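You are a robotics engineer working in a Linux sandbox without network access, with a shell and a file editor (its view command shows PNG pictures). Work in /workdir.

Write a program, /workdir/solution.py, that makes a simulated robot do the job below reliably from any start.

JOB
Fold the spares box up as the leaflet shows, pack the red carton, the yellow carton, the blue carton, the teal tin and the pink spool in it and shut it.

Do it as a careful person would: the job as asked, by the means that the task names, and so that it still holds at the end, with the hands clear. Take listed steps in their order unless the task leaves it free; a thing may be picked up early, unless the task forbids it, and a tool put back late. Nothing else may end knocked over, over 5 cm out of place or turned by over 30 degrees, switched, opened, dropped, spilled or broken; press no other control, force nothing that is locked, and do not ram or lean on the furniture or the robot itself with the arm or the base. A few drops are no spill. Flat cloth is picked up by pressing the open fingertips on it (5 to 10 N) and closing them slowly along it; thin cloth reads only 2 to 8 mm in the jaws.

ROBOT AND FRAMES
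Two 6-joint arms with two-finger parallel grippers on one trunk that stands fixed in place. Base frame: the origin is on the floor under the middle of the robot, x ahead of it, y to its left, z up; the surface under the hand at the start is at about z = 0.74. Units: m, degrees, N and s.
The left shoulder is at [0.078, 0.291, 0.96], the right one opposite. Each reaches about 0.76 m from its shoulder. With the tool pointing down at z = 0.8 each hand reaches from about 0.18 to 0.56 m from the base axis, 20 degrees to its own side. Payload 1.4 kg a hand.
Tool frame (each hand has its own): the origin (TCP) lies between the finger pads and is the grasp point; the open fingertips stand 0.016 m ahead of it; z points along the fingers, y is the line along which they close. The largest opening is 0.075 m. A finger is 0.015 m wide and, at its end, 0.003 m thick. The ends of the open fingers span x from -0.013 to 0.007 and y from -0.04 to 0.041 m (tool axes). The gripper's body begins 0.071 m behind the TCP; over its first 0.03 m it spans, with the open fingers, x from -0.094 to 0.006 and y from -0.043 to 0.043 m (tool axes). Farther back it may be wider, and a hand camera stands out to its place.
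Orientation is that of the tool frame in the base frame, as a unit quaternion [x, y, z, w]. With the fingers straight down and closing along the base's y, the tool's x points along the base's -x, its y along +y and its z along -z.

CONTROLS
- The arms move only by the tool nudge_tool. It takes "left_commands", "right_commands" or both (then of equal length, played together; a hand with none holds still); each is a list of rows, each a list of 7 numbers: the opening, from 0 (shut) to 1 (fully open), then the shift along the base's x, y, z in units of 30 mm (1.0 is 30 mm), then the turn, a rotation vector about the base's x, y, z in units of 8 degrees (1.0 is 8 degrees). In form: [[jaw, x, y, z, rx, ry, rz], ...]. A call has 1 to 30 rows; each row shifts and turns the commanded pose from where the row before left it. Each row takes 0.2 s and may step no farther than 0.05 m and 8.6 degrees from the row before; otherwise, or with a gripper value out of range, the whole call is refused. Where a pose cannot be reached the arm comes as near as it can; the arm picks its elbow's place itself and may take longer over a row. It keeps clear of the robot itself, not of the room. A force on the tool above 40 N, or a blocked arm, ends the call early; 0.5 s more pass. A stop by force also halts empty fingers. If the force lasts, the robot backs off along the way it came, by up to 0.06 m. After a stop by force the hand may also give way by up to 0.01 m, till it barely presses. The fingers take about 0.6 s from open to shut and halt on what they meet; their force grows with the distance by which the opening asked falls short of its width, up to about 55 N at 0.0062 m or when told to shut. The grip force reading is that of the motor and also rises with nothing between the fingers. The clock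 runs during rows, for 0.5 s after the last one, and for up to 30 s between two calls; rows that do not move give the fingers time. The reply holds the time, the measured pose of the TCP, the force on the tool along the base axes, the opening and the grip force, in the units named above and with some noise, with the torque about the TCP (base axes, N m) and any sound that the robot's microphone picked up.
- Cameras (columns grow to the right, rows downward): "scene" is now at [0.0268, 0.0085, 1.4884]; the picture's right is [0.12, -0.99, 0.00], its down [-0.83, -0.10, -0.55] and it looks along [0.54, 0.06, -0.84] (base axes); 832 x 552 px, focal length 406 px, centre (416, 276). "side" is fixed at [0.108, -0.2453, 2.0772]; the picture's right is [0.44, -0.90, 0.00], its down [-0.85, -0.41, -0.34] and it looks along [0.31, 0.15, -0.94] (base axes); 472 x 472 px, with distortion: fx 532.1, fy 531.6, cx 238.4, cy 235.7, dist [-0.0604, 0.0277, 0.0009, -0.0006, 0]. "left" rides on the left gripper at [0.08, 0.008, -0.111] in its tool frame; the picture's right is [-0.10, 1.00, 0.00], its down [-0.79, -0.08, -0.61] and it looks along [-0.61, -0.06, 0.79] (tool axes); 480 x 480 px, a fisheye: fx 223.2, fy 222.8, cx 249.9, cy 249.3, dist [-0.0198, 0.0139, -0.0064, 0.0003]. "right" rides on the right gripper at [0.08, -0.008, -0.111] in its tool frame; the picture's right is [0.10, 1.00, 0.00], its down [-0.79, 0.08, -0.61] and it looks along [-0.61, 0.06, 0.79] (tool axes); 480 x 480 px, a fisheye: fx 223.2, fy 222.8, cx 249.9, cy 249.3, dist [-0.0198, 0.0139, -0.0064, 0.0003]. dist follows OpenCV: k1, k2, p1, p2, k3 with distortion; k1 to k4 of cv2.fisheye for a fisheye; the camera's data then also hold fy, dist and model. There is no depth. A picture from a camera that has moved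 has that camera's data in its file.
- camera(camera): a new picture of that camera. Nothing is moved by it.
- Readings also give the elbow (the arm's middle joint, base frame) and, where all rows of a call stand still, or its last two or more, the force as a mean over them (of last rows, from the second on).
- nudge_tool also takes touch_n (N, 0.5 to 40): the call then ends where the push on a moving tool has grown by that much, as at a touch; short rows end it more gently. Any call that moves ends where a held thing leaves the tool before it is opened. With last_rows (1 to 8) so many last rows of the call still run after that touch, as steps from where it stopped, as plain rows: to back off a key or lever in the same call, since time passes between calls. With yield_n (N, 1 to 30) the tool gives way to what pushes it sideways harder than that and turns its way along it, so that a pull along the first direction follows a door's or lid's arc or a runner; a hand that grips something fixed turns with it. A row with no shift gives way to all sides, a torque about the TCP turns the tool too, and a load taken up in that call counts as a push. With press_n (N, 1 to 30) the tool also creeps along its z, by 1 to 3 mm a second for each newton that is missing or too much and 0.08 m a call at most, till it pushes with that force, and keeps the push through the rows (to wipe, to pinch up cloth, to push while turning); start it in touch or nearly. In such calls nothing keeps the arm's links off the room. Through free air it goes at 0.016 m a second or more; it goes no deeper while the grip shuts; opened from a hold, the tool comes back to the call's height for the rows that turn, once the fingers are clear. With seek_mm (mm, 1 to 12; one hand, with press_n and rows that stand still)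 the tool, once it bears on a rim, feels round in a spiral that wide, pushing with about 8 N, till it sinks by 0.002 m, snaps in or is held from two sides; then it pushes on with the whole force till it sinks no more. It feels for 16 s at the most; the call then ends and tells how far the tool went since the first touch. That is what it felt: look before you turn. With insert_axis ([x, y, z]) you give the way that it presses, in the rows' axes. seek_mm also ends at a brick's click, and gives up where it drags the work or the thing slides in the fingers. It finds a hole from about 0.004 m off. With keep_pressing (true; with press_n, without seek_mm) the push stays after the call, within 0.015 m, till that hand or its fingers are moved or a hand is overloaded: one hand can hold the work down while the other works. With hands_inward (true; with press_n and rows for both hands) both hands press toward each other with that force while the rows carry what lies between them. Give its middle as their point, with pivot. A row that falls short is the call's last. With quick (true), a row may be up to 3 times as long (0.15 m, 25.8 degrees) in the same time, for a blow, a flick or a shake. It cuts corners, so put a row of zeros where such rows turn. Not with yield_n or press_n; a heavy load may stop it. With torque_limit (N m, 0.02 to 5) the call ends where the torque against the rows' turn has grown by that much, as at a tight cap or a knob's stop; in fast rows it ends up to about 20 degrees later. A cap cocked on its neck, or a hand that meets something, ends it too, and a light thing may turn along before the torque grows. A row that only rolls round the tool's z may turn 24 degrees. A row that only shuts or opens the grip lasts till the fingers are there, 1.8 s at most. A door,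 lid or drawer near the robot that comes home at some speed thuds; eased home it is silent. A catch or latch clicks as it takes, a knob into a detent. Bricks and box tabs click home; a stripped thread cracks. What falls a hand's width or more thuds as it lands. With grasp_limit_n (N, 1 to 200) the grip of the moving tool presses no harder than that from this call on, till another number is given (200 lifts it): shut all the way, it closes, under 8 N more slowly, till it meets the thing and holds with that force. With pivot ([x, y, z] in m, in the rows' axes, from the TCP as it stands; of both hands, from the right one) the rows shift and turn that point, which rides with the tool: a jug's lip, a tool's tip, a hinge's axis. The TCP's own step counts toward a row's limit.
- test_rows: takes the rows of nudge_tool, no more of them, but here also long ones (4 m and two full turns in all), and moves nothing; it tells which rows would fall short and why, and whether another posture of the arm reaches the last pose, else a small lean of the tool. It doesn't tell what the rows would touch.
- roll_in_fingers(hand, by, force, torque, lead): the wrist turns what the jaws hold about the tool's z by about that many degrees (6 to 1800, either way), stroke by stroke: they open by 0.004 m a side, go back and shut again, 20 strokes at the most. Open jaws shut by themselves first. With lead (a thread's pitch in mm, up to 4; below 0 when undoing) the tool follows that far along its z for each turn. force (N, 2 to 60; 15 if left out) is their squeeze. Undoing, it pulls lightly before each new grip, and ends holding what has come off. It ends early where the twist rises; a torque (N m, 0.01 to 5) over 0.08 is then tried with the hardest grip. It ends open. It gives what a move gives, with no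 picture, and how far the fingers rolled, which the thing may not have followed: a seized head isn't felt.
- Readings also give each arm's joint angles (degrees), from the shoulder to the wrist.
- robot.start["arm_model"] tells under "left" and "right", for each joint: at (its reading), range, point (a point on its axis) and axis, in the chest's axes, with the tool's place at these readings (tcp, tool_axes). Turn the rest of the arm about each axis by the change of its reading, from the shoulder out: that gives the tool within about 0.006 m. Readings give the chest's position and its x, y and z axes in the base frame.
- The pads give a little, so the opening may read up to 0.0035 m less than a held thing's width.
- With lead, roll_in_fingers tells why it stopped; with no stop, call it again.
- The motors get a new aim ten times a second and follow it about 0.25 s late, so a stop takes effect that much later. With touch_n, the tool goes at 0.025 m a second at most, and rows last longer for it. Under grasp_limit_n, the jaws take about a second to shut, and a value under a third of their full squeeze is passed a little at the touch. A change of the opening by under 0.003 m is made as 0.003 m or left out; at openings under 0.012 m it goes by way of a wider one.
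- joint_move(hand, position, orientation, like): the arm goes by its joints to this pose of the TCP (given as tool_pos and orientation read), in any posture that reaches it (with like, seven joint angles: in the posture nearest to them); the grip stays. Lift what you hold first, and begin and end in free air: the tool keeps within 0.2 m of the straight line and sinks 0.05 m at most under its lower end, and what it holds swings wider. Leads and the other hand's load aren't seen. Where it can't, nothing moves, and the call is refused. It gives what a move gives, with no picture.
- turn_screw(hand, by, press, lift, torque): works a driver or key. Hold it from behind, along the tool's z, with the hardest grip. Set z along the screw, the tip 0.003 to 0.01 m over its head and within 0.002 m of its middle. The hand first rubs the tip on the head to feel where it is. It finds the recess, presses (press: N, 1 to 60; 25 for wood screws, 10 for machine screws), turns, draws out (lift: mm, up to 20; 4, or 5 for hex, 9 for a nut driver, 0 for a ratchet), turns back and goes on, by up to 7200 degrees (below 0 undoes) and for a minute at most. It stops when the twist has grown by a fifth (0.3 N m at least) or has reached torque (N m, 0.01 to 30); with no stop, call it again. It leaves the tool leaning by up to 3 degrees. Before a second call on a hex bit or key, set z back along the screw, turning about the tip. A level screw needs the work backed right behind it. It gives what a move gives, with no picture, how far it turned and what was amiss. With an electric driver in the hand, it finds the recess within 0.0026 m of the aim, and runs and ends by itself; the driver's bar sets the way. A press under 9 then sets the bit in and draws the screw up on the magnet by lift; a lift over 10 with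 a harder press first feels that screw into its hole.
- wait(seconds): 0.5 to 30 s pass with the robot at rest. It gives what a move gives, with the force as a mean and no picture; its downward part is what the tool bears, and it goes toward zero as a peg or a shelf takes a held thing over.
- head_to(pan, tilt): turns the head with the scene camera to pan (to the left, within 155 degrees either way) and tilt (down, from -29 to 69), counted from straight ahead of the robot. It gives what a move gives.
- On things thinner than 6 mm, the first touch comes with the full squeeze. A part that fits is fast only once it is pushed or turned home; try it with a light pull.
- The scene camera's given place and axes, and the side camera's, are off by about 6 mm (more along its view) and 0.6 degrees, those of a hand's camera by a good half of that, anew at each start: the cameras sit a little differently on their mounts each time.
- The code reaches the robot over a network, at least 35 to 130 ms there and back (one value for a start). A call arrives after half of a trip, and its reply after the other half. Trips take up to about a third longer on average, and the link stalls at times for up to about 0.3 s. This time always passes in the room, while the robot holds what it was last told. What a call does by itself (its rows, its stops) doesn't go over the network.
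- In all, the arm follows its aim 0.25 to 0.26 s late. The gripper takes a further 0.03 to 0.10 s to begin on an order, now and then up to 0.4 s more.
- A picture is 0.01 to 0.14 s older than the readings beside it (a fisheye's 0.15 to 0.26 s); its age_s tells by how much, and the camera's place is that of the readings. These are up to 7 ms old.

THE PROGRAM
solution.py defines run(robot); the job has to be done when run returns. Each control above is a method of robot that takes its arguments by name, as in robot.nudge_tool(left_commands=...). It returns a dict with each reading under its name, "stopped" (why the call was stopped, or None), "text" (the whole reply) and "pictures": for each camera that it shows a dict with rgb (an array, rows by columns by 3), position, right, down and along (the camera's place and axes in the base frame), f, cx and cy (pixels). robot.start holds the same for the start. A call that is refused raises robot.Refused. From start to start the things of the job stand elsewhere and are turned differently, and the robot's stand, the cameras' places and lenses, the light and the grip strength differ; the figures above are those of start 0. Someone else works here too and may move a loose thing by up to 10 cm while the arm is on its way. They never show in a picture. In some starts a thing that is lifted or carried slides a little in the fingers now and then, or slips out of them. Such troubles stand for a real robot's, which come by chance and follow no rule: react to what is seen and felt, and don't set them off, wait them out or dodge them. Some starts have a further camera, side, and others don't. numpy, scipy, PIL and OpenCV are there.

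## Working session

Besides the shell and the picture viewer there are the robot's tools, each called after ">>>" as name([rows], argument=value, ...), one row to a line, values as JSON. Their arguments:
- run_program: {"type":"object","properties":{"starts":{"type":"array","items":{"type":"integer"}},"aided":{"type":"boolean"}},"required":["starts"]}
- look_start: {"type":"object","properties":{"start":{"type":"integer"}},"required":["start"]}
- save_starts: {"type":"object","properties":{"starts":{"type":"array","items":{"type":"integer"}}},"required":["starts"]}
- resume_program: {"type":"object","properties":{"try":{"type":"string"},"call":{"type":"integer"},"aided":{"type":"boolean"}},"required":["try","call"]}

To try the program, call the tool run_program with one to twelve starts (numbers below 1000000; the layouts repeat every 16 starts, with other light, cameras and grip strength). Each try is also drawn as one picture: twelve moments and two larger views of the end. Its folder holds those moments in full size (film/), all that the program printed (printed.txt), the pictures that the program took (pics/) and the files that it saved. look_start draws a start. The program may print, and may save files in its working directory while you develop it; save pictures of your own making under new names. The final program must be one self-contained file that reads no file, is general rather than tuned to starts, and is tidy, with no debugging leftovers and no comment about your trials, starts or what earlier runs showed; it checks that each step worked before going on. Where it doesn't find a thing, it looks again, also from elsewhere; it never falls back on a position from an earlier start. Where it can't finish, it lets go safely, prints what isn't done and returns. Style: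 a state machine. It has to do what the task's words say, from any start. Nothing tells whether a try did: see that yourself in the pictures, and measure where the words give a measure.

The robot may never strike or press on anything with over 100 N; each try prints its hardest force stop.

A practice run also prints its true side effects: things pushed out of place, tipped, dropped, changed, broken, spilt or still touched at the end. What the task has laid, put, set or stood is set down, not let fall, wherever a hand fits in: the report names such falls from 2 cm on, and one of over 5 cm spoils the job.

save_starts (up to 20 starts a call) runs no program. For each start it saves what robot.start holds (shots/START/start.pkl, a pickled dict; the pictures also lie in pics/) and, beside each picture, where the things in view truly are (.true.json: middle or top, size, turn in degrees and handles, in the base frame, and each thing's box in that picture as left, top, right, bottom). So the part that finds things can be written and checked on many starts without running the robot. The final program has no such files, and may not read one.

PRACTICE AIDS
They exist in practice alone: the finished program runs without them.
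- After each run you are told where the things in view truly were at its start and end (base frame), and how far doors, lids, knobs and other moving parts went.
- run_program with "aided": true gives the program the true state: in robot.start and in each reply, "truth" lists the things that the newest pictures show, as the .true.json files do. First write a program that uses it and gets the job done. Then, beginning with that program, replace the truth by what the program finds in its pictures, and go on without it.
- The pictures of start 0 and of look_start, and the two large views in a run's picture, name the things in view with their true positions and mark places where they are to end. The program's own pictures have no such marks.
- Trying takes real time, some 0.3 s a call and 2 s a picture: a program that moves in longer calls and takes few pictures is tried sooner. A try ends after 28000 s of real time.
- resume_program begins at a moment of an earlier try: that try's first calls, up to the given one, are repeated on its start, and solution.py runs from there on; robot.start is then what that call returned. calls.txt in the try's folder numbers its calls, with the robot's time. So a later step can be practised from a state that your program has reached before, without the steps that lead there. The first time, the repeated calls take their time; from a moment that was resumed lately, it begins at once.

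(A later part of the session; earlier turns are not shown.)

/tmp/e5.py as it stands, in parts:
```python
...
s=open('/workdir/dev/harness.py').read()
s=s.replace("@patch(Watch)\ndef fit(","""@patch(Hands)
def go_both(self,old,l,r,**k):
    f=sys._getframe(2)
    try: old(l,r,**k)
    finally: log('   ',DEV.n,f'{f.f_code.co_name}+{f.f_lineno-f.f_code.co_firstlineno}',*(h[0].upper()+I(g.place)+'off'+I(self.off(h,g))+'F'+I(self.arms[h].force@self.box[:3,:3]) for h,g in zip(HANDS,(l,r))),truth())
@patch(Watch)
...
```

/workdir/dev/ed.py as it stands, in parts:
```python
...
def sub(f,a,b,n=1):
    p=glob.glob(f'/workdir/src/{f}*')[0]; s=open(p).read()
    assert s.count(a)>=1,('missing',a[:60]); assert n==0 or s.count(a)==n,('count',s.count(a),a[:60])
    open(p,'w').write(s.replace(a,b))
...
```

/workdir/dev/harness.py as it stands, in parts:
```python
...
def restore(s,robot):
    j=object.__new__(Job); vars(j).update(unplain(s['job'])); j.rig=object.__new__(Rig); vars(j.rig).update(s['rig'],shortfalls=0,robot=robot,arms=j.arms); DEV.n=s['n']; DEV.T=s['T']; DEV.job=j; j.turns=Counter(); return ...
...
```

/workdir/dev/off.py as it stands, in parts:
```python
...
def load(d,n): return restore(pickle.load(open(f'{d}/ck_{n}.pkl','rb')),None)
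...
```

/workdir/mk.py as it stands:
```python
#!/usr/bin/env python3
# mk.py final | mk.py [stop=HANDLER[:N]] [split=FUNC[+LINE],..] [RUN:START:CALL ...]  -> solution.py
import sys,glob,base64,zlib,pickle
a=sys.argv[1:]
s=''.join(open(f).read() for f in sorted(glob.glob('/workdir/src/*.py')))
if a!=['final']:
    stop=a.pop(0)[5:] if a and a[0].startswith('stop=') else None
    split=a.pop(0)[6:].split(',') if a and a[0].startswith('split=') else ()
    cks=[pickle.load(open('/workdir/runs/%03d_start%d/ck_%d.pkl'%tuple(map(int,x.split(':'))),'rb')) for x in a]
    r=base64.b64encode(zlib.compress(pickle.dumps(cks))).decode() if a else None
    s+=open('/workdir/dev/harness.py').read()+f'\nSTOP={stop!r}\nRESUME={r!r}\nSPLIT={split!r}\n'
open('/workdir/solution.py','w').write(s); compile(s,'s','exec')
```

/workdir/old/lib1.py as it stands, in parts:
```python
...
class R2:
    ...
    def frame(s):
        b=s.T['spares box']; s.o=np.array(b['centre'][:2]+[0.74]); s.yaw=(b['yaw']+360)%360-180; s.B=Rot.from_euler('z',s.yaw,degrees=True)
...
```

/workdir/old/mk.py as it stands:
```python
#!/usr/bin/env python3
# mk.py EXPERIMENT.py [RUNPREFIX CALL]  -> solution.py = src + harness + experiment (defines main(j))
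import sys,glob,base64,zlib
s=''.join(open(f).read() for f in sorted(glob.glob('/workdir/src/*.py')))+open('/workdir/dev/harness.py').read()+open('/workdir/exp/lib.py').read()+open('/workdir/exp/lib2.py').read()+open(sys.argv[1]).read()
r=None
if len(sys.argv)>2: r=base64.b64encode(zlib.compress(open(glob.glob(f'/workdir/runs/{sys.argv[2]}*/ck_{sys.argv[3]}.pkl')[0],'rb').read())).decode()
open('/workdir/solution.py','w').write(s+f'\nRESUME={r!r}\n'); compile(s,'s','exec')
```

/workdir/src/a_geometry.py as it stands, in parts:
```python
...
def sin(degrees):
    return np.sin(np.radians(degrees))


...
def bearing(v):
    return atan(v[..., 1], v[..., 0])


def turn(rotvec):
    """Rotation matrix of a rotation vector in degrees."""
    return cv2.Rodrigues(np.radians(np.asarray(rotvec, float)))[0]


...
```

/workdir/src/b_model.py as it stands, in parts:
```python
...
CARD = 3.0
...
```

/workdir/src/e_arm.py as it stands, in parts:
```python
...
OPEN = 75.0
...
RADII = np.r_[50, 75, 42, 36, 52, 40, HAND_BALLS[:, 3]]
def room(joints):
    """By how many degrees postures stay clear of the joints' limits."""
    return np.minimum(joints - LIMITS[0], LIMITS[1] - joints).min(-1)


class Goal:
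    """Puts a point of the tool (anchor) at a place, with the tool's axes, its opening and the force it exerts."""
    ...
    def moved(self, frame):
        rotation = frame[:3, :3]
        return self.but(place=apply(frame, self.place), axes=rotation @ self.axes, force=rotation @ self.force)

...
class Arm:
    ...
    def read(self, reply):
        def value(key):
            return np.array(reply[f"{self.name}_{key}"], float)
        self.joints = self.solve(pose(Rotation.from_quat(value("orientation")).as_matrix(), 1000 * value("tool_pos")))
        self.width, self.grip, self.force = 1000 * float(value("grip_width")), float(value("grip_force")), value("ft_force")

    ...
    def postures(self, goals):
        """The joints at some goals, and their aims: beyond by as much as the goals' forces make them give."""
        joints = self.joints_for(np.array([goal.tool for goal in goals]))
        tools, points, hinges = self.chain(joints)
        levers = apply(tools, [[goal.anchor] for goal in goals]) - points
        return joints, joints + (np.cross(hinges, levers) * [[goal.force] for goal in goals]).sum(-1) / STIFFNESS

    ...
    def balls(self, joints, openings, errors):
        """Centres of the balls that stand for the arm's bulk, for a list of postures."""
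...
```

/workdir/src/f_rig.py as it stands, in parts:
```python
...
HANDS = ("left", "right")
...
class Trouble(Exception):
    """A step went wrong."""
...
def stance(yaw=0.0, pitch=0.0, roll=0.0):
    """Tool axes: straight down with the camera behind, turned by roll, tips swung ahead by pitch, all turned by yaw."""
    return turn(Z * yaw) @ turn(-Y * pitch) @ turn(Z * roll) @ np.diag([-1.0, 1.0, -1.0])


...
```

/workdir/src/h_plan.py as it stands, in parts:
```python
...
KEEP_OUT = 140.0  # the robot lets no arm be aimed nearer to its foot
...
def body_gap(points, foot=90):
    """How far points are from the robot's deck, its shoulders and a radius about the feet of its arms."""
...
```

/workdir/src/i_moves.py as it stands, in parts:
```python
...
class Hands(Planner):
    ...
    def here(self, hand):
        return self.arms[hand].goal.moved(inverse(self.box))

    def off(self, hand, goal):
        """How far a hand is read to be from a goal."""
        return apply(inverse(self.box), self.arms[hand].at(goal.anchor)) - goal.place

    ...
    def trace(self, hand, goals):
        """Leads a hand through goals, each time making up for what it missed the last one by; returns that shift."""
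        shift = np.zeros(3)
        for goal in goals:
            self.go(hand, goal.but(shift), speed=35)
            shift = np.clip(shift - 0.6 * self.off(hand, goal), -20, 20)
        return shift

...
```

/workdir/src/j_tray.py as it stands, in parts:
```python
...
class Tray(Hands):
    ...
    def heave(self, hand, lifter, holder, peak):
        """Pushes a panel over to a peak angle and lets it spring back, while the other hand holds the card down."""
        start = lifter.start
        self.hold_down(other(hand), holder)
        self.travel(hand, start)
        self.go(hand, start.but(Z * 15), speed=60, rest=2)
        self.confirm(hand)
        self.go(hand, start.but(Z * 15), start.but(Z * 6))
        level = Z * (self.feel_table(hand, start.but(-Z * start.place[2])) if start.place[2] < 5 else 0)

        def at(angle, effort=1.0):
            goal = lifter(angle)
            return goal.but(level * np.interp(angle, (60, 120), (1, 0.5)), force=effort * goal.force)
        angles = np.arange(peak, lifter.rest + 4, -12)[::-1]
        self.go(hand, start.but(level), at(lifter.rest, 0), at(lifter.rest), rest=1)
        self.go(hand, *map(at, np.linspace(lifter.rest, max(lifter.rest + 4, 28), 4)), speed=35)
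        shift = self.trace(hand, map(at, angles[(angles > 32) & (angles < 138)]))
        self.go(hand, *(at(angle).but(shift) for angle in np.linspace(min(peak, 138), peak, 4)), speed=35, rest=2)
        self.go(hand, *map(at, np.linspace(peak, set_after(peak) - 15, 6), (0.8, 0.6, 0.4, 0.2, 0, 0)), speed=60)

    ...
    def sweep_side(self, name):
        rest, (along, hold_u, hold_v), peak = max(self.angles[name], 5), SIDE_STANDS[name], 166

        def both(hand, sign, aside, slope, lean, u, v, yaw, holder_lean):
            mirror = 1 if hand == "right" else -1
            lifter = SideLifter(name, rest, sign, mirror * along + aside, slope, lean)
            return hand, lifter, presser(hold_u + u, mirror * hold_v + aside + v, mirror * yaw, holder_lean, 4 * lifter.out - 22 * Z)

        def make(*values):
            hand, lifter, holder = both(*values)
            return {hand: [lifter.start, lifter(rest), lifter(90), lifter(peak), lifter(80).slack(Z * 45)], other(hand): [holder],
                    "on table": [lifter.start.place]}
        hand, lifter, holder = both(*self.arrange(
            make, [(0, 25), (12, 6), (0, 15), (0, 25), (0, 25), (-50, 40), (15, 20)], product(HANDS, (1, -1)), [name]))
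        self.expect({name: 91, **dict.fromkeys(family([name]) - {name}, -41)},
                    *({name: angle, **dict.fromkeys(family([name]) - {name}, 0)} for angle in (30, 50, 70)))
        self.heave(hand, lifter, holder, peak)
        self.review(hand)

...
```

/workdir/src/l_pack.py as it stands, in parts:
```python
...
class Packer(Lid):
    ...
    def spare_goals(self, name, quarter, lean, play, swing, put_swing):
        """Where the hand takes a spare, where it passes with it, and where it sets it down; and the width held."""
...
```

```bash
cd /workdir && cat src/l_pack.py src/k_lid.py && cat dev/fakeall.sh dev/ed.py
```

```text
# ---------------------------------------------------------------- packing

CARRY_HEIGHT, GENTLE_GRIP = 72.0, 10


class Packer(Lid):
    """Puts the spares into the tray with the left hand."""

    def __init__(self, robot):
        super().__init__(robot)
        self.picked_at = None

    def is_inside(self, name):
        seen = self.spares[name]
        u, v, z = apply(inverse(self.box) @ seen.frame, SPARES[name].corners(seen.size)).T
        return np.abs(u).max() < 93 and -84 < v.min() and v.max() < 75 and z.max() < 45

    def search_spare(self, name):
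        """Looks for a spare with the hand's camera from several places."""
        for u, v in ((0, 60), (0, 250), (120, 180), (-120, 180)):
            self.look_out(u, v)
            seen = find_spare(name, *self.view("left"), apply(self.box, (u, v, 0)), 220)
            if seen:
                self.spares[name] = seen
                break
        self.park("left")
        if name not in self.spares:
            raise Trouble(f"the {name} is nowhere to be seen")

    def spare_goals(self, name, quarter, lean, play, swing, put_swing):
        """Where the hand takes a spare, where it passes with it, and where it sets it down; and the width held."""
        seen, spare = self.spares[name], SPARES[name]
        local = inverse(self.box) @ seen.frame
        reach = bearing(local[:3, 3] - apply(inverse(self.box), self.arms["left"].base))
        lengthwise = quarter % 180 > 0
        width, put_yaw = seen.size[1 - lengthwise], 90 * lengthwise - 90 + put_swing * spare.round
        yaw = reach + (swing if spare.round else wrap(bearing(local[:3, 0]) + quarter - reach))
        on_floor = within(PANELS["floor"].corners, local[:2, 3])
        pick = Goal(local[:3, 3] + Z * (4 + CARD * on_floor), stance(yaw, lean), min(width + play, OPEN))
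        put = Goal(spare.slot + (0, -3 * lengthwise, 3.5), stance(put_yaw, lean), width + 8)
        between = Goal((pick.place + put.place) / 2, stance((yaw + put_yaw) / 2, lean), width)
        return [pick, *(goal.but(Z * (CARRY_HEIGHT - goal.place[2])) for goal in (pick, between, put)), put], width

    def pack_spare(self, name):
        def make(quarter, *values):
            return {"left": self.spare_goals(name, quarter, *values)[0], "toll": 3 * (quarter % 180 > 0)}
        quarters = [(0,)] if SPARES[name].round else [(0,), (90,), (180,), (270,)]
        values = self.arrange(make, [(15, 14), (20, 5), (0, 50), (20, 40)], quarters, [name])
        (pick, *_), _ = self.spare_goals(name, *values)
        self.travel("left", pick)
        self.confirm("left")
        self.go("left", pick.but(Z * (self.spares[name].size[2] + 14)), speed=70, rest=2)
        self.close_look(name)
        (pick, *way, put), width = self.spare_goals(name, *values)
        pick = pick.but(self.settle("left", pick.but(Z * (self.spares[name].size[2] + 4))))
        self.go("left", pick, speed=50, rest=1)
        self.go("left", pick.but(opening=0), rest=4, grasp_limit_n=GENTLE_GRIP)
        self.check_hold(name, width)
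        self.picked_at, self.rig.carrying = pick.moved(self.box), True
        self.go("left", *(goal.but(opening=0) for goal in way), speed=90)
        shift = self.settle("left", way[-1].but(opening=0))
        self.check_hold(name, width)
        self.go("left", put.but(shift, opening=0), speed=50, rest=1)
        self.check_hold(name, width)
        self.rig.carrying = False
        self.go("left", put.but(shift), rest=2)
        self.go("left", way[-1].but(shift), speed=80)
        self.packed.append(name)
        self.review("left")

    def close_look(self, name):
        before = self.spares[name]
        seen = find_spare(name, *self.view("left"), before.frame[:3, 3], 110)
        if seen is None:
            raise Trouble(f"the {name} is no longer there")
        motion = inverse(before.frame) @ seen.frame
        yaw = wrap(bearing(motion[:3, 0]), 180) * (not SPARES[name].round)
        if np.linalg.norm(motion[:3, 3]) > 15 or abs(yaw) > 15:
            raise Trouble(f"the {name} has been moved")
        self.spares[name] = Sighting(slid(before.frame, *motion[:2, 3], yaw), before.size)

    def check_hold(self, name, width):
        if abs(self.arms["left"].width + 1.5 - width) > 6:
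            raise Trouble(f"the {name} isn't in the hand")

    def put_back(self):
        """Sets a spare that is still in the hand down where it was taken."""
        self.rig.carrying = False
        if self.arms["left"].width > 12:
            here, pick = self.here("left"), self.picked_at.moved(inverse(self.box))
            way = [goal.but(Z * (CARRY_HEIGHT - goal.place[2])) for goal in (here, pick)] + [pick]
            self.go("left", *(goal.but(opening=0) for goal in way), speed=60, rest=1)
            self.go("left", pick, rest=2)


# ---------------------------------------------------------------- the lid

LID = 172.0
UPRIGHT, RAISED = {"back": 89, "lid": 28}, {"back": 33, "lid": 8}
TUCKED, SHUT = {"back": 89, "lid": 84, "flap": 92}, {"back": 87, "lid": 90, "flap": 88}
WINGS = ("far wing", "near wing")
# grips on a wing: the peak that it allows, which way round the hand is, its skew, and its place on the flat blank
WING_GRIPS = ((168, 1, 25, 126, -270), (129, 1, 0, 126, -270), (125, -1, 10, 134, -277))


def lid_closer(lean, slope, back, lid, lever, opening=0):
    """One finger on the lid's outside, a lever from its crease; opened, the other one comes down behind the back wall.

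    A lid that lies flatter than the fingers rides on them with its end.
    """
    frame = panel_frames({"back": back, "lid": lid})["lid"] @ pose(position=PANELS["lid"].hinge * Y)
    axes, anchor = upright(0, (-lean, -slope)), jaw(1, opening + 5.4 * (back + lid < 140))
    if back + lid < 58:
        ramp = turn(X * (slope - 9))
        return Goal(apply(frame, -LID * Y) - 22 * ramp[:, 2], axes, opening, anchor, 1.2 * ramp[:, 1])
    return Goal(apply(frame, -lever * Y), axes, opening, anchor, 200 / max(lever, 50) * (frame[:3, 2] + 0.2 * frame[:3, 1]))


def lid_holder(lean, slope, lid, press=3.5):
    return lid_closer(lean, slope, 90, lid, 48 / sin(lid), 56).but(force=(0, 2.5, -press))


def tucker(lean, slope, lid, out):
    """One finger on the end of the nearly shut lid and the other one on its flap, so far out from the crease."""
    axes, width = upright(0, (-lean, slope)), 32
    v, z = -91.5 + LID * sin(lid), 52.6 + LID * cos(lid)
    place = (0, v + out, z + (out - width * axes[1, 1]) * cos(lid) / sin(lid) + width * axes[2, 1])
    return Goal(place, axes, width, jaw(1, width), (0, (out - 13) / 5.5, -1.5))


def stages(stops, step):
    """Crease angles on the way through some stops, no more than a step apart."""
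    way = stops[:1]
    for stop in stops[1:]:
        start, end = way[-1], {**way[-1], **stop}
        count = int(max(abs(end[name] - start[name]) for name in start) / step) + 1
        way += [{name: start[name] + (end[name] - start[name]) * k / count for name in start} for k in range(1, count + 1)]
    return way


class Lid(Tray):
    """Raises the lid, folds its wings and its flap, and shuts it."""

    def raise_lid(self):
        """One hand tips the tray until the other can scoop up the lid's end, take hold of it and swing it upright."""
        rise = 42 - self.elevation()
        caught = {"back": self.angles["back"] + 0.56 * rise, "lid": self.angles["lid"] + 0.44 * rise}
        tipped = about((0, 93, 0), -X * 0.28 * rise)
        low, high = (apply(panel_frames(angles)["lid"], -353 * Y) for angles in (self.angles, caught))

        def swing(skew, step=12):
            grip = face_grip((0, -303, CARD / 2), Y * cos(skew) + X * sin(skew), 1).but(force=(0, -1, 1.3))
            up, down = ([grip.moved(panel_frames(angles)["lid"]) for angles in stages(stops, step)]
                        for stops in ([caught, {"back": 70, "lid": 16}, UPRIGHT], [UPRIGHT, RAISED]))
            scoop = up[0].but(opening=66, anchor=jaw(-1, 66))
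            return scoop.slack(apply(tipped, low) - high), scoop, up, [goal.slack() for goal in down[1:]]

        def make(flip, along, lean, skew):
            under, _, up, down = swing(skew, 35)
            return {"left": [self.wall_grip("near side", flip, along, lean)], "right": [under.but(-Y * 60), under, *up, down[-1].back(65)]}
        *hold, skew = self.arrange(make, [(42, 8), (15, 15), (18, 12)], SIGNS, ["back"])
        self.take_wall("left", self.wall_grip("near side", *hold))
        hold, (under, scoop, up, down) = self.here("left"), swing(skew)
        self.fly("right", under.but(-Y * 60))
        self.expect(RAISED, {"back": 0, "lid": 25})
        self.go("left", hold.moved(tipped), rest=2)
        self.go("right", under, speed=60)
        self.go_both(hold.but(force=-8 * Z), scoop, speed=60)
        self.go("right", up[0].but(opening=14, anchor=jaw(-1, 14)))
        self.close_on_card("right", up[0])
        self.go("right", *up, speed=60, rest=2)
        self.go("right", *down, speed=100)
        self.leave_card("right", 65)
        self.leave_wall("left")
        self.review("right")

    def bend(self, name, manner, kinds, values):
        """Takes a part of the lid by its faces and folds it over, while the other hand holds the tray.

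        manner(kind, skew) gives the grip on the flat blank and the stops on the way to the peak and back. The
        values are the skew, and by how much the lid is lifted as the stroke begins and at its peak.
        """
        def stroke(kind, skew, first, last, step=14):
            def at(angles):
                lift = np.interp(angles[name], (self.angles[name], stops[-2][name]), (first * flat, last))
                return grip.moved(panel_frames({**angles, "back": min(85, angles["back"] + lift)})[name])
            (grip, stops), flat = manner(kind, skew), np.interp(self.angles[name], (15, 35), (1, 0))
            way = stages([self.angles, *stops[:-1]], step)
            entry = at(self.angles).but(place=apply(panel_frames(self.angles)[name], grip.place), opening=44)
            return entry, list(map(at, way)), list(map(at, stages([way[-1], stops[-1]], step)[1:])), way[-1][name]

        def make(wall, flip, kind, along, lean, *values):
            entry, there, back, peak = stroke(kind, *values, 45)
            return {"left": [self.wall_grip(wall, flip, along, lean)], "toll": 3 * (peak < 130),
                    "right": [entry, entry.back(38), *there, *back, back[-1].back(36).but(opening=24)]}
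        wall, flip, kind, along, lean, *values = self.arrange(
            make, [(20, 25), (8, 20), *values], product(("near side", "front"), (1, -1), kinds), ["back"], 10 if self.packed else 5)
        self.take_wall("left", self.wall_grip(wall, flip, along, lean))
        self.go("left", self.here("left").but(force=-3 * Z))
        self.fly("right", stroke(kind, *values)[0].back(38))
        self.confirm("right", "back", "lid")
        entry, there, back, peak = stroke(kind, *values)
        self.go("right", entry.back(38), entry, there[0].but(opening=20), speed=70)
        self.expect({name: set_after(peak - 10), "back": self.angles["back"], "lid": self.angles["lid"]}, {name: 0})
        self.close_on_card("right", there[0])
        self.go("right", *there, speed=80, rest=2)
        self.go("right", *back, speed=80)
        self.leave_card("right")
        self.leave_wall("left")
        self.review("right")

    def fold_wing(self, name):
        """Only a skewed grip takes a wing all the way; a straighter one, which needs less room, may begin the fold."""
        def manner(kind, turned):
            out, (peak, flip, skew, u, v) = PANELS[name].outward, WING_GRIPS[kind]
            grip = face_grip(vec(0, v, CARD / 2) + out * u, Y * cos(skew + turned) - out * sin(skew + turned), flip * out[0])
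            return grip, [{name: peak}, {name: set_after(peak - 10) + 10}]
        self.bend(name, manner, range(1 if self.angles[name] > 35 else 3), [(0, 5), (3, 10), (15, 18)])

    def fold_flap(self, peak):
        def manner(flip, skew):
            return (face_grip((0, -334, CARD / 2), Y * cos(skew) + X * sin(skew), flip),
                    [dict(zip(("back", "lid", "flap"), stop)) for stop in ((16, 15, 100), (10, 12, peak), (20, 15, 86))])
        self.bend("flap", manner, (1, -1), [(15, 25), (0, 7), (0, 5)])

    def shut_lid(self):
        """One hand swings the lid down till the wings are in and backs the box; the other tucks the flap in."""
        def make(lean, slope, holder_lean, *tuck):
            grip, waiting = self.wall_grip("front", -1, 0, holder_lean).but(Z * 8), tucker(*tuck, 74, 15).slack((0, 55, 20))
            return {"left": [grip, grip, waiting, tucker(*tuck, 64, 15).slack(Z * 30), tucker(*tuck, 81, -4)],
                    "right": [lid_closer(lean, slope, 20, 15, 150).but(-Y * 40), lid_closer(lean, slope, 90, 15, 125),
                              lid_closer(lean, slope, 90, 40, 85, 70), lid_holder(lean, slope, 63), lid_holder(lean, slope, 91, 6)]}
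        values = self.arrange(make, [(5, 6), (32, 4), (20, 10), (15, 6), (35, 4)], moving=["back"])
        (grip, _, waiting, *_), closer, tuck = make(*values)["left"], values[:2], values[3:]
        self.expect(SHUT, {"back": 54, "lid": 48, "flap": 60}, {"back": 68, "lid": 57, "flap": 74})
        self.swing_lid(closer, grip, waiting)
        for _ in range(3):
            self.go("right", lid_holder(*closer, 63), rest=1)
            self.look([self.view("left")], [{"back": 90, "lid": lid, "flap": self.angles["flap"]} for lid in (65, 52, 40)] + [TUCKED])
            if self.elevation() < 147:
                raise Trouble("the wings don't go into the box")
            if not self.is_tucked():
                self.tuck_flap(closer, tuck, waiting)
            if self.is_tucked():
                break
        else:
            raise Trouble("the flap doesn't go into the box")
        press = waiting.but(place=(0, 68, 49), force=-3 * Z)
        self.go("left", press.slack(Z * 45), speed=80)
        self.go_both(press, lid_holder(*closer, 91, 6), speed=25, rest=2)
        self.go("right", lid_holder(*closer, 91).slack(), lid_holder(*closer, 91).slack(Z * 70, opening=62))
        self.go("left", press.slack(Z * 30), waiting.but(opening=OPEN), speed=60, rest=3)
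        self.angles.update(SHUT)
        self.review("left")

    def elevation(self):
        return self.angles["back"] + self.angles["lid"]

    def is_tucked(self):
        return self.elevation() > 166 and self.angles["flap"] > 82

    def swing_lid(self, closer, grip, waiting):
        """Raises the back wall before the lid comes down; a lid that has been down before is pushed near its crease."""
        back, lid = self.angles["back"], self.angles["lid"]
        fresh = lid < 28
        up = [lid_closer(*closer, angle, lid + 6, np.interp(angle, (75, 90), (150, 125)) if fresh else 22)
              for angle in np.linspace(back - 10, 90, 7)]
        down = [lid_closer(*closer, 90, *stop) for stop in ((30, 105, 40), (40, 85, 70), (52, 65, OPEN), (67, 52, OPEN))
                if stop[0] > min(lid, 60)]
        if fresh:
            self.take_wall("left", grip)
        else:
            self.travel("left", waiting)
            self.go("left", *(waiting.but(place=(0, v, 25), opening=0) for v in (115, 96)), speed=70)
        if fresh or back < 80:
            self.fly("right", up[0].slack(-Y * 40))
            self.go("right", up[0].slack())
            self.go("right", *up[1:], speed=80, rest=1)
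        else:
            self.travel("right", down[0])
        if fresh:
            self.leave_wall("left")
        self.go("left", waiting, speed=80)
        for goal in down:
            self.go("right", goal, speed=60, rest=1)

    def tuck_flap(self, closer, tuck, waiting):
        """Folds the flap in while it is well over the front wall, following the lid where it gives way, and lowers it."""
        first = min(self.elevation() - 89, 72)
        start = tucker(*tuck, first, 15).slack()
        self.go("left", start.but((0, 45, 30)), speed=80)
        shift = self.settle("left", start.but(Z * 25))
        self.go("left", start.but(shift), rest=1)
        for lid, out in ((first, 4), (first, -3), (72, -4), (75, -5), (78, -5), (81, -4)):
            push, hold = tucker(*tuck, lid, out), lid_holder(*closer, lid - 2)
            self.go_both(push.but(shift), hold, speed=30)
            shift = np.clip(shift - 0.6 * (self.off("left", push) - Y * min(self.off("right", hold)[1], 0)), -15, 15)
        self.go("right", lid_holder(*closer, 84), speed=30, rest=1)
        self.go("left", tucker(*tuck, 81, 30).slack(Z * 25), waiting, speed=50, rest=1)
        self.look([self.view("left")], [TUCKED, {"back": 90, "lid": 79, "flap": 70}], held=True)


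#!/bin/bash
cd /workdir; L=${@:-0 1 2 3 4 5 6 7 8 9 10 11 12 13 14 15}
echo $L | tr ' ' '\n' | xargs -P2 -I{} sh -c 'python3 dev/fake.py {} 2>&1 | tail -2 | cut -c1-200 | tr "\n" " "; echo' | sort -n
import glob
def sub(f,a,b,n=1):
    p=glob.glob(f'/workdir/src/{f}*')[0]; s=open(p).read()
    assert s.count(a)>=1,('missing',a[:60]); assert n==0 or s.count(a)==n,('count',s.count(a),a[:60])
    open(p,'w').write(s.replace(a,b))
def between(f,a,b,new):
    """replace from the start of a up to (not including) b"""
    p=glob.glob(f'/workdir/src/{f}*')[0]; s=open(p).read(); i=s.index(a); k=s.index(b,i+1) if b else len(s)
    open(p,'w').write(s[:i]+new+s[k:])
```

```bash
cd /workdir && cat > /tmp/e.py <<'E'
exec(open('/workdir/dev/ed.py').read())
sub('j_',"make, [(0, 25), (12, 6), (0, 15), (0, 25), (0, 25), (-50, 40), (15, 20)], product(HANDS, (1, -1)), [name]))","make, [(0, 25), (14, 4), (0, 15), (0, 25), (0, 25), (-50, 40), (15, 20)], product(HANDS, (1, -1)), [name]))")
sub('j_',"""speed=35)
        shift = self.trace(""","""speed=35)
        if np.linalg.norm(self.off(hand, self.here(hand))) > 28:
            raise Trouble("the finger hasn't got under the card")
        shift = self.trace(""")
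E
python3 /tmp/e.py && cat dev/fake.py | head -80; python3 dev/fake.py 14 2>&1 | tail -12 | cut -c1-200
```

```text
# kinematic dry run of the planning: fake.py LAYOUT...
exec(open('/workdir/dev/off.py').read())
class Fake:
    class Refused(Exception): pass
    def __init__(s,n):
        s.start=pickle.load(open(f'/workdir/shots/{n}/start.pkl','rb')); s.T=pickle.load(open(f'/workdir/shots/{n}/T.pkl','rb'))
        s.r={k:v for k,v in s.start.items() if k!='pictures'}; s.r.update(text='',stopped=None); s.r.pop('truth',0)
    def nudge_tool(s,**k):
        for h in HANDS:
            for row in k.get(h+'_commands',[]):
                s.r[h+'_tool_pos']=np.array(s.r[h+'_tool_pos'])+.03*np.array(row[1:4])
                s.r[h+'_orientation']=(Rotation.from_rotvec(8*np.array(row[4:]),degrees=True)*Rotation.from_quat(s.r[h+'_orientation'])).as_quat()
                s.r[h+'_grip_width']=max(.002,row[0]*.075)+.007*(11<k.get('grasp_limit_n',0)<15); s.r[h+'_grip_force']=10; s.r['time_s']+=.2
        s.r['time_s']+=.7; return dict(s.r)
def fr(t): return pose(turn(Z*(t['yaw']+180)),(*1000*np.array(t['centre'][:2]),TABLE_Z))
def ffb(j):
    T=j.rig.robot.T; j.box=fr(T['spares box']); t=j.table=object.__new__(Table); t.edge=j.box[0,3]-220; t.left=j.box[1,3]+440; t.right=j.box[1,3]-170
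    t.distance=j.box[0,3]+200-(40+4.*np.indices(Table.SIZE)[0]); y=-800+4.*np.indices(Table.SIZE)[1]; e=excess(abs(y-j.box[1,3])-210)
    t.distance=np.where(e>0,np.hypot(excess(t.distance),e),t.distance)
    j.spares={n:Sighting(fr(T[n]),s.size) for n,s in SPARES.items()}
Job.find_flat_box=ffb
def fsp(j):
    if j.elevation()>150: j.spares={}; return
    for n in j.packed: j.spares[n]=Sighting(slid(j.box,*SPARES[n].slot[:2],90),SPARES[n].size)
Job.find_spares=fsp; Job.view=Job.close_look=Job.check_hold=lambda *a:None
Job.look=lambda j,v=(),g=({},),s=0,held=0:j.angles.update(g[0])
def fcal(j,h,s): j.arms[h].errors=RND.normal(0,.6,18)*Arm.ERROR_SPREAD; return True
Job.calibrate=fcal
_pt=Job.press_tabs
def pt(j): _pt(j); j.rig.clicks=2
Job.press_tabs=pt
def checkpoint(j): pickle.dump(dict(n=0,T={},job=plain({k:v for k,v in vars(j).items() if k not in('rig','turns')}),rig={}),open(f'/tmp/off/ck_{n}_{j.stage.name}.pkl','wb')) if (n,j.stage) not in SEEN and not SEEN.add((n,j.stage)) else 0
SEEN=set()
def rec(j): raise Halt
Job.recover=rec
@patch(Planner)
def route(self,old,hand,goal):
    t=time.process_time(); r=old(hand,goal); t=time.process_time()-t
    if t>1: log('  slow route %.1f'%t,sys._getframe(3).f_code.co_name,sys._getframe(4).f_code.co_name)
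    return r
for n in map(int,sys.argv[1:]):
    RND=np.random.default_rng(n); LOG=open(f'/tmp/off/fake{n}.txt','w'); DEV.n=0; t0=time.process_time()
    def log(*a): print(*a,file=LOG,flush=True)
    j=DEV.job=Job(Fake(n))
    try: j.run()
    except Halt: pass
    print(n,I(fr(j.rig.robot.T['spares box'])[:2,3]),j.stage.name,'calls',DEV.n,'t=%.0f cpu %.0f'%(DEV.t,time.process_time()-t0),flush=True)
Trouble while raising the sides: the finger hasn't got under the card
14 [348 -234] SIDES calls 25 t=75 cpu 7
```

>>> look_start(start=14)

```text
time_s: 0.0
left_tool_pos: [0.3144, 0.1175, 0.9525]
left_orientation: [-0.001, 1.0, 0.0, 0.005]
left_ft_force: [0.1, -0.3, -0.3]
left_ft_torque: [0.04, -0.03, 0.01]
left_grip_width: 0.0749
left_grip_force: 0.1
left_joint angles: [31.6, 16.8, 0.0, 91.4, 71.3, 90.3, 31.6]
left_elbow: [0.1419, 0.2501, 1.2131]
right_tool_pos: [0.2551, -0.0953, 1.018]
right_orientation: [0.0, 1.0, 0.001, -0.001]
right_ft_force: [-0.1, -0.5, 0.1]
right_ft_torque: [0.01, 0.0, -0.03]
right_grip_width: 0.0749
right_grip_force: 0.0
right_joint angles: [40.4, 9.9, 0.0, 85.1, 85.0, 89.8, 40.5]
right_elbow: [0.1098, -0.2583, 1.22]
chest position: [0.0, 0.0, 0.9601]
chest axes: [[1.0, 0.0004, 0.0], [-0.0004, 1.0, 0.0], [0.0, 0.0, 1.0]]
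head pan, tilt: [-17.9, 66.7]
pictures: runs/080_start14/pics/000_scene.png, runs/080_start14/pics/000_right.png, runs/080_start14/pics/000_left.png, runs/080_start14/pics/000_side.png
```

View /workdir/runs/080_start14/pics/000_scene.png

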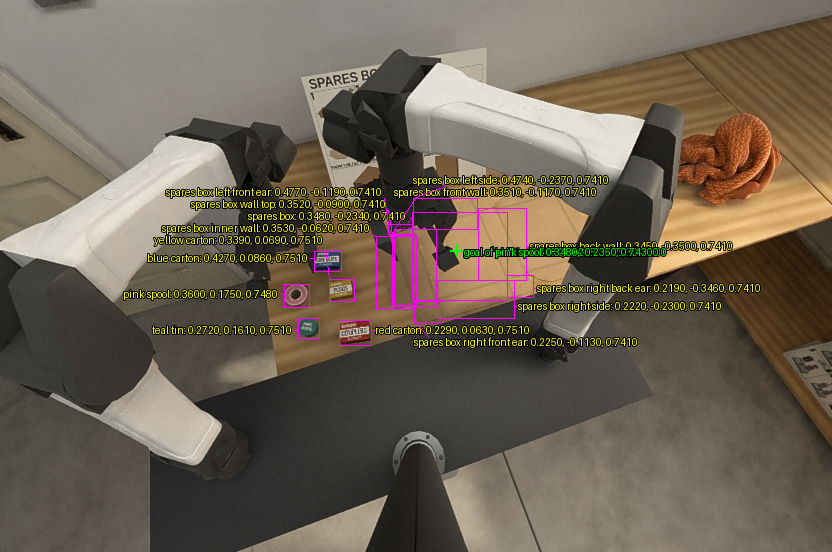

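```bash
cd /workdir && sed -i 's/^Job.calibrate=fcal/Job.calibrate=fcal\n_off=Job.off\nJob.off=lambda j,h,g:_off(j,h,g)*(sys._getframe(1).f_code.co_name!="heave")/' dev/fake.py && python3 dev/fake.py 14 2>&1 | tail -3 | cut -c1-200; grep "plan \|^=\|TROUBLE" /tmp/off/fake14.txt | tail -22 | cut -c1-170; grep -n "SPARES = " -A8 src/*.py | cut -c1-190
```

```text
Trouble while packing the spares: the hands find no room for the next step
14 [348 -234] PACK calls 300 t=888 cpu 128
    plan  roll_over front 5.4/1 [1 -15 -3 22 32 -81 26 44] at [386 -223 1]  5s
    plan free roll_over front 1.0/0 [1 -4 0 2 0 -46 61 41] at [397 -140 1]  3s
    plan  carry 0.0/0 [right near side -1 0 8] at [386 -223 1]  0s
    plan  roll_over front 0.5/0 [1 -3 0 3 -3 -59 54 37] at [396 -142 1]  0s
= roll_over front 0.5/0 [1 -3 0 3 -3 -59 54 37] at [396 -142 1]  moved
    plan  press_tabs front 0.0/0 [left -90 8] at [396 -142 1]  0s
= press_tabs front 0.0/0 [left -90 8] at [396 -142 1]  
    plan  raise_lid back 11.2/3 [1 43 47 23] at [396 -142 1] {'lthings': 3, 'a0': 2} 2s
    plan free raise_lid back 8.4/2 [1 43 45 17] at [374 -77 5] {'lthings': 2, 'a0': 2} 9s
= raise_lid back 11.2/3 [1 43 47 23] at [396 -142 1] {'lthings': 3, 'a0': 2} 
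    plan  bend back 94.4/8 [near side 1 1 19 8 -11 21 52] at [396 -142 1] {'rjoints': 6, 'rnod': 8} 5s
    plan free bend back 5.0/0 [front -1 1 19 9 1 2 26] at [410 -119 -19]  11s
    plan  carry 0.0/0 [left near side 1 0 8] at [396 -142 1]  1s
    plan  bend back 4.7/0 [near side 1 1 19 7 1 3 26] at [411 -119 -19]  4s
= bend back 4.7/0 [near side 1 1 19 7 1 3 26] at [411 -119 -19]  moved
    plan  bend back 160.9/17 [front -1 0 22 18 -8 3 52] at [411 -119 -19] {'rjoints': 17, 'rnod': 4} 4s
    plan free bend back 40.8/8 [near side -1 0 24 6 0 2 33] at [412 -71 -31]  12s
= bend back 160.9/17 [front -1 0 22 18 -8 3 52] at [411 -119 -19] {'rjoints': 17, 'rnod': 4} 
    plan  pack_spare red carton 535.4/25 [180 37 4 28 50] at [411 -119 -19] {'lbody': 25, 'lthings': 4} 1s
    plan free pack_spare red carton 117.8/12 [270 -13 18 3 9] at [338 -111 14] {'lbody': 12, 'lthings': 8} 4s
= pack_spare red carton 535.4/25 [180 37 4 28 50] at [411 -119 -19] {'lbody': 25, 'lthings': 4} 
# TROUBLE the hands find no room for the next step arrange<arrange<pack_spare
src/d_spares.py:17:SPARES = {
src/d_spares.py-18-    "red carton": Spare((66, 44, 22), (0.2, 0.75), (0, 33)),
src/d_spares.py-19-    "yellow carton": Spare((52, 40, 22), (0.62, 0.02), (-59, 33)),
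src/d_spares.py-20-    "blue carton": Spare((62, 42, 22), (-1.2, -0.6), (60, 33)),
src/d_spares.py-21-    "teal tin": Spare((42, 42, 22), (-0.69, -0.82), (-42, -42)),
src/d_spares.py-22-    "pink spool": Spare((54, 54, 16), (-0.38, 0.2), (36, -42)),
src/d_spares.py-23-}
src/d_spares.py-24-GREY = vec(-0.45, -0.22)
src/d_spares.py-25-
```

```bash
cd /workdir && cat dev/off.py | head -30; sed -n 1,191p src/e_arm.py | grep -n "BALLS\|RADII" | head; grep -n "^BALLS\|^FOREARM\|^TOOL_BALLS\|RADII =" -A3 src/e_arm.py | cut -c1-220; sed -n '/def balls/,/^$/p' src/e_arm.py
```

```text
# offline: load src + harness
import os,glob,pickle,time,json
os.environ['OMP_NUM_THREADS']=os.environ['OPENBLAS_NUM_THREADS']='1'
os.makedirs('/tmp/off',exist_ok=True); os.chdir('/tmp/off')
for f in sorted(glob.glob('/workdir/src/*.py'))+['/workdir/dev/harness.py']: exec(compile(open(f).read(),f,'exec'))
STOP=None
def log(*a): print(*a)
def rundir(run,s='*'): return glob.glob(f'/workdir/runs/{run:03d}_start{s}')[0]
def load(d,n): return restore(pickle.load(open(f'{d}/ck_{n}.pkl','rb')),None)
def pic(d,i):
    fs=sorted((f for f in glob.glob(d+'/pics/*.png') if not os.path.basename(f).startswith('000')),key=lambda f:int(os.path.basename(f).split('_')[0]))
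    p=Picture({**json.load(open(fs[i][:-3]+'json')),'rgb':cv2.imread(fs[i])[...,::-1]}); p.index=i; return p
def grid(ims,n):
    ims=[cv2.resize(i,ims[0].shape[1::-1]) for i in ims]; ims+=[ims[0]*0]*(-len(ims)%n)
    cv2.imwrite('/tmp/a.png',np.vstack([np.hstack(ims[i:i+n]) for i in range(0,len(ims),n)]))
def overlay(p,cam,angles,S=1.6,color=(0,255,0)):
    """cam: pose in box frame"""
    im=cv2.resize(p.rgb,None,fx=S,fy=S,interpolation=cv2.INTER_CUBIC); im=(255*(im/255.)**0.8).astype(np.uint8); v=inverse(cam)
    if angles is not None:
        fr=panel_frames(angles); eye=cam[:3,3]
        pts=np.vstack([apply(fr[n],np.linspace(a,b,int(np.linalg.norm(a-b)/8)+2)) for n,P in PANELS.items() for a,b in zip(P.outline,np.roll(P.outline,-1,0))])
        pts=pts[Solid(angles).cast(eye,unit(pts-eye))[0]>np.linalg.norm(pts-eye,axis=1)-9]
        for q in ((p.pixels(apply(v,pts))+.5)*S-.5): cv2.circle(im,tuple((q*16).astype(int).tolist()),12,color,-1,cv2.LINE_AA,4)
    if p.fisheye: return np.ascontiguousarray(im[::-1,::-1,::-1][int(110*S):])
    c=(p.pixels(apply(v,vec(0,-60,40)))*S).astype(int); im=np.pad(im,((900,900),(900,900),(0,0))); h,w=int(135*S),int(175*S)
    return cv2.resize(np.ascontiguousarray(im[c[1]+900-h:c[1]+900+h,c[0]+900-w:c[0]+900+w,::-1]),(int(480*S),int(480*S)-int(110*S)))
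11:HAND_BALLS = np.array(
17:RADII = np.r_[50, 75, 42, 36, 52, 40, HAND_BALLS[:, 3]]
150:        hand = HAND_BALLS[:, :3] + np.reshape(openings, (-1, 1, 1)) / 2 * HAND_BALLS[:, 4:] * Y
17:RADII = np.r_[50, 75, 42, 36, 52, 40, HAND_BALLS[:, 3]]
18-
19-
20-def room(joints):
    def balls(self, joints, openings, errors):
        """Centres of the balls that stand for the arm's bulk, for a list of postures."""
        tools, points, hinges = self.chain(joints + errors[:6])
        elbow, cuff, wrist = points[:, 2], points[:, 3], points[:, 4]
        forearm = 0.94 * (elbow - cuff) + 0.23 * np.cross(hinges[:, 2], elbow - cuff)
        limb = [elbow, *(cuff + forearm * share for share in (0.86, 0.53, 0.26, 0)), wrist - 65 * hinges[:, 4]]
        hand = HAND_BALLS[:, :3] + np.reshape(openings, (-1, 1, 1)) / 2 * HAND_BALLS[:, 4:] * Y
        return apply(self.skew(errors), np.concatenate([np.stack(limb, 1), apply(tools, hand)], 1))
```

```bash
cd /workdir && sed -n 1,20p src/e_arm.py | cut -c1-170; cat > /tmp/t.py <<'E'
exec(open('/workdir/dev/off.py').read())
j=restore(pickle.load(open('/tmp/off/ck_14_PACK.pkl','rb')),None)
print(bearing(j.spares['red carton'].frame[:3,0]))
arm=j.arms['left']
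for q in (0,90,180,270):
  for lean in (-15,0,15,35):
    gs=[g.moved(j.box) for g in j.spare_goals('red carton',q,lean,20,0,20)[0]]
    J,A=arm.postures(gs); b=arm.balls(A,[g.opening for g in gs],0*arm.errors)
    gap=body_gap(b,KEEP_OUT)-RADII
    print(q,lean,'room',room(J).round(),'gap',gap.min(1).round(),gap.argmin(1))
E
python3 /tmp/t.py
python3 - <<'E'
import pickle,numpy as np
for n in range(16):
    T=pickle.load(open(f'/workdir/shots/{n}/T.pkl','rb'))
    print(n,*('%s(%d,%d,%d)'%(k[0],T[k]['centre'][0]*1000,T[k]['centre'][1]*1000,T[k]['yaw']) for k in ('red carton','yellow carton','blue carton','teal tin','pink spool')))
E
```

```text
# ---------------------------------------------------------------- an arm

OPEN = 75.0
TIP = vec(0, 0, 15.5)
STIFFNESS = vec(80, 80, 80, 10, 10, 10) * 1000 * np.pi / 180  # N mm per degree
WRIST, CUFF, FOREARM_KINK = vec(-44.4, 0, -166.3), 74.0, 13.77
LIMITS = np.array([(-148, -88, 24, -88, -88, -118), (148, 118, 175, 88, 88, 118)], float)
LAG = vec(0.1, 0.27, 0.15, 0.13, 0.14, 0.13)  # by how much friction keeps each joint behind its aim
NOD_STOP = 84.0
# balls that fill the hand, the fingers' ends last: centre in the tool frame, radius, and the jaw they ride on
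HAND_BALLS = np.array(
    [(-40, 0, -168, 37, 0), (-44, 0, -133, 33, 0), (-65, 0, -92, 28, 0), (-20, 0, -92, 28, 0), (35, 0, -111, 12, 0), (84, 0, -115, 21, 0)]
    + [(x, s * y, z, radius, s * rides) for x, y, z, radius, rides in (
        (-6, 38, -64, 14, 0), (-44, 38, -64, 14, 0), (-82, 38, -64, 14, 0), (-8, 13, -56, 15, 1), (-45, 13, -54, 15, 1),
        (-80, 6, -56, 12, 1), (-4, 8, -33, 10, 1), (-38, 7, -33, 10, 1), (-1, 3, -11, 6, 1), (-22, 3, -11, 6, 1), (-1, 1, 10, 4, 1))
       for s in (-1, 1)], float)
RADII = np.r_[50, 75, 42, 36, 52, 40, HAND_BALLS[:, 3]]


def room(joints):
0 r(420,109,-93) y(506,129,-91) b(632,176,-105) t(469,219,-87) p(538,212,-97)
1 r(320,160,-66) y(444,179,-77) b(558,137,-65) t(356,261,-65) p(491,278,-62)
2 r(392,190,-72) y(468,182,-104) b(556,165,-125) t(440,273,-89) p(574,274,-110)
3 r(271,109,-90) y(364,141,-80) b(513,90,-108) t(359,225,-117) p(440,189,-122)
4 r(311,168,-63) y(435,168,-76) b(580,209,-82) t(385,277,-98) p(479,255,-82)
5 r(325,64,-63) y(418,35,-88) b(536,47,-92) t(414,126,-110) p(499,175,-85)
6 r(325,161,-89) y(414,178,-103) b(528,202,-96) t(364,268,-100) p(458,274,-93)
7 r(244,22,-124) y(354,28,-74) b(465,59,-90) t(328,123,-79) p(402,114,-91)
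8 r(358,141,-77) y(459,153,-86) b(556,129,-61) t(435,221,-83) p(554,216,-97)
9 r(330,105,-77) y(480,120,-77) b(570,95,-86) t(419,197,-60) p(508,221,-94)
10 r(270,180,-78) y(358,161,-92) b(455,184,-76) t(292,279,-118) p(375,255,-81)
11 r(283,110,-91) y(372,90,-105) b(527,86,-97) t(365,164,-97) p(477,172,-100)
12 r(364,-8,-109) y(509,46,-110) b(609,-11,-81) t(421,96,-119) p(546,124,-99)
13 r(317,130,-77) y(456,123,-89) b(563,90,-109) t(412,198,-73) p(490,212,-100)
14 r(229,63,-99) y(339,69,-97) b(427,86,-105) t(272,161,-117) p(360,175,-87)
15 r(326,74,-84) y(417,90,-68) b(488,55,-92) t(322,175,-80) p(418,175,-83)Traceback (most recent call last):
  File "/tmp/t.py", line 2, in <module>
    j=restore(pickle.load(open('/tmp/off/ck_14_PACK.pkl','rb')),None)
                          ~~~~^^^^^^^^^^^^^^^^^^^^^^^^^^^^^^^^
FileNotFoundError: [Errno 2] No such file or directory: '/tmp/off/ck_14_PACK.pkl'
```

```bash
cd /workdir && sed -i 's/ck_14_PACK/ck_14_WINGS/' /tmp/t.py && python3 /tmp/t.py
```

```text
81.0
0 -15 room [ -5.  -5.   7. -60. -53.] gap [-44. -29.  99.  79.  52.] [19 33 11  0  0]
0 0 room [-13. -14.  29. -24. -17.] gap [-44. -27.  57.  96.  69.] [19 25 11  0  0]
0 15 room [-22. -22.  48.  17.  27.] gap [-44. -25.  14. 148. 144.] [19 25 11  0  0]
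0 35 room [-34. -35.  52.  37.  47.] gap [-43. -26. -36. 133. 141.] [19 19 11  0  0]
90 -15 room [   1.    2.   14. -104.  -93.] gap [-91. -61.  56.  55.  80.] [17 23 20 33  0]
90 0 room [ -7.  -6.  30. -43. -35.] gap [-74. -38.  58. 106.  83.] [23 23 20  0  0]
90 15 room [-15. -15.  44.  26.  33.] gap [-53. -13.  61.  99.  95.] [23 21 20 11 11]
90 35 room [-27. -27.  58.  64.  67.] gap [-7. 12. 66. 66. 66.] [23 27 20 11 11]
180 -15 room [ 42.  30.  14. -60. -53.] gap [-52. -33.  57.  79.  52.] [20 20 16  0  0]
180 0 room [ 50.  44.  30. -24. -17.] gap [-50. -28.  60.  96.  69.] [20 20 16  0  0]
180 15 room [37. 41. 44. 17. 27.] gap [-48. -27.  65. 148. 144.] [20 26 16  0  0]
180 35 room [23. 27. 58. 37. 47.] gap [-46. -32.  77. 133. 141.] [18 32 16  0  0]
270 -15 room [  42.   30.    7. -104.  -93.] gap [-7. 19. 98. 55. 80.] [11 32 11 33  0]
270 0 room [ 49.  44.  29. -43. -35.] gap [-39.  17.  57. 106.  83.] [11 18 11  0  0]
270 15 room [37. 41. 48. 26. 33.] gap [-75.  -0.  14.  99.  95.] [11 12 11 11 11]
270 35 room [24. 27. 52. 64. 67.] gap [-116.  -70.  -36.   66.   66.] [11 11 11 11 11]
```

```bash
cd /workdir && cat > /tmp/e.py <<'E'
exec(open('/workdir/dev/ed.py').read())
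sub('l_',"quarter, lean, play, swing, put_swing):","quarter, lean, cant, play, swing, put_swing):")
sub('l_',"""        pick = Goal(local[:3, 3] + Z * (4 + CARD * on_floor), stance(yaw, lean), min(width + play, OPEN))
""","""        pick = Goal(local[:3, 3] + Z * (4 + CARD * on_floor + 26 * abs(sin(cant))), stance(yaw, lean) @ turn(X * cant),
                    min(width + play, OPEN))
""")
sub('l_',"[(15, 14), (20, 5), (0, 50), (20, 40)]","[(15, 14), (0, 6), (20, 5), (0, 50), (20, 40)]")
E
python3 /tmp/e.py; dev/fakeall.sh 14 7; grep "^= pack" /tmp/off/fake14.txt /tmp/off/fake7.txt | cut -c1-170; grep "plan.*pack" /tmp/off/fake14.txt | head -3; grep -n "ERROR_SPREAD =" src/*.py
```

```text
The box is folded, packed and shut. 14 [348 -234] SHUT calls 481 t=1373 cpu 177 
The box is folded, packed and shut. 7 [334 -203] SHUT calls 482 t=1350 cpu 173 
/tmp/off/fake14.txt:= pack_spare red carton 106.0/9 [180 10 18 8 5 31] at [411 -119 -19] {'lbody': 9} 
/tmp/off/fake14.txt:= pack_spare yellow carton 4.0/3 [180 8 0 20 1 23] at [411 -119 -19] {'lthings': 3} 
/tmp/off/fake14.txt:= pack_spare blue carton 8.1/3 [270 24 0 20 -6 18] at [411 -119 -19] {'lthings': 3} 
/tmp/off/fake14.txt:= pack_spare teal tin 1.0/0 [0 11 4 19 -56 19] at [411 -119 -19]  
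/tmp/off/fake14.txt:= pack_spare pink spool 0.6/0 [0 27 0 20 -27 32] at [411 -119 -19]  
/tmp/off/fake7.txt:= pack_spare red carton 1.8/0 [180 31 7 19 -1 18] at [391 -131 -18]  
/tmp/off/fake7.txt:= pack_spare yellow carton 4.4/3 [180 13 4 20 -4 19] at [391 -131 -18] {'lthings': 3} 
/tmp/off/fake7.txt:= pack_spare blue carton 7.6/2 [270 23 0 20 0 20] at [391 -131 -18] {'lthings': 2} 
/tmp/off/fake7.txt:= pack_spare teal tin 0.0/0 [0 15 0 20 0 20] at [391 -131 -18]  
/tmp/off/fake7.txt:= pack_spare pink spool 0.5/0 [0 26 -2 18 -10 31] at [391 -131 -18]  
    plan  pack_spare red carton 106.0/9 [180 10 18 8 5 31] at [411 -119 -19] {'lbody': 9} 1s
    plan free pack_spare red carton 101.3/11 [270 -13 8 19 45 10] at [353 -117 19] {'lbody': 11, 'lthings': 8} 6s
    plan  pack_spare yellow carton 4.0/3 [180 8 0 20 1 23] at [411 -119 -19] {'lthings': 3} 1s
src/e_arm.py:60:    ERROR_SPREAD = vec(2, 2, 2, 3, 3, 3, 0.4, 0.4, 0.4, 3, 3, 4, 1, 1, 1, 15, 15, 12)
```

```bash
cd /workdir && ./mk.py
```

```text
(no output)
```

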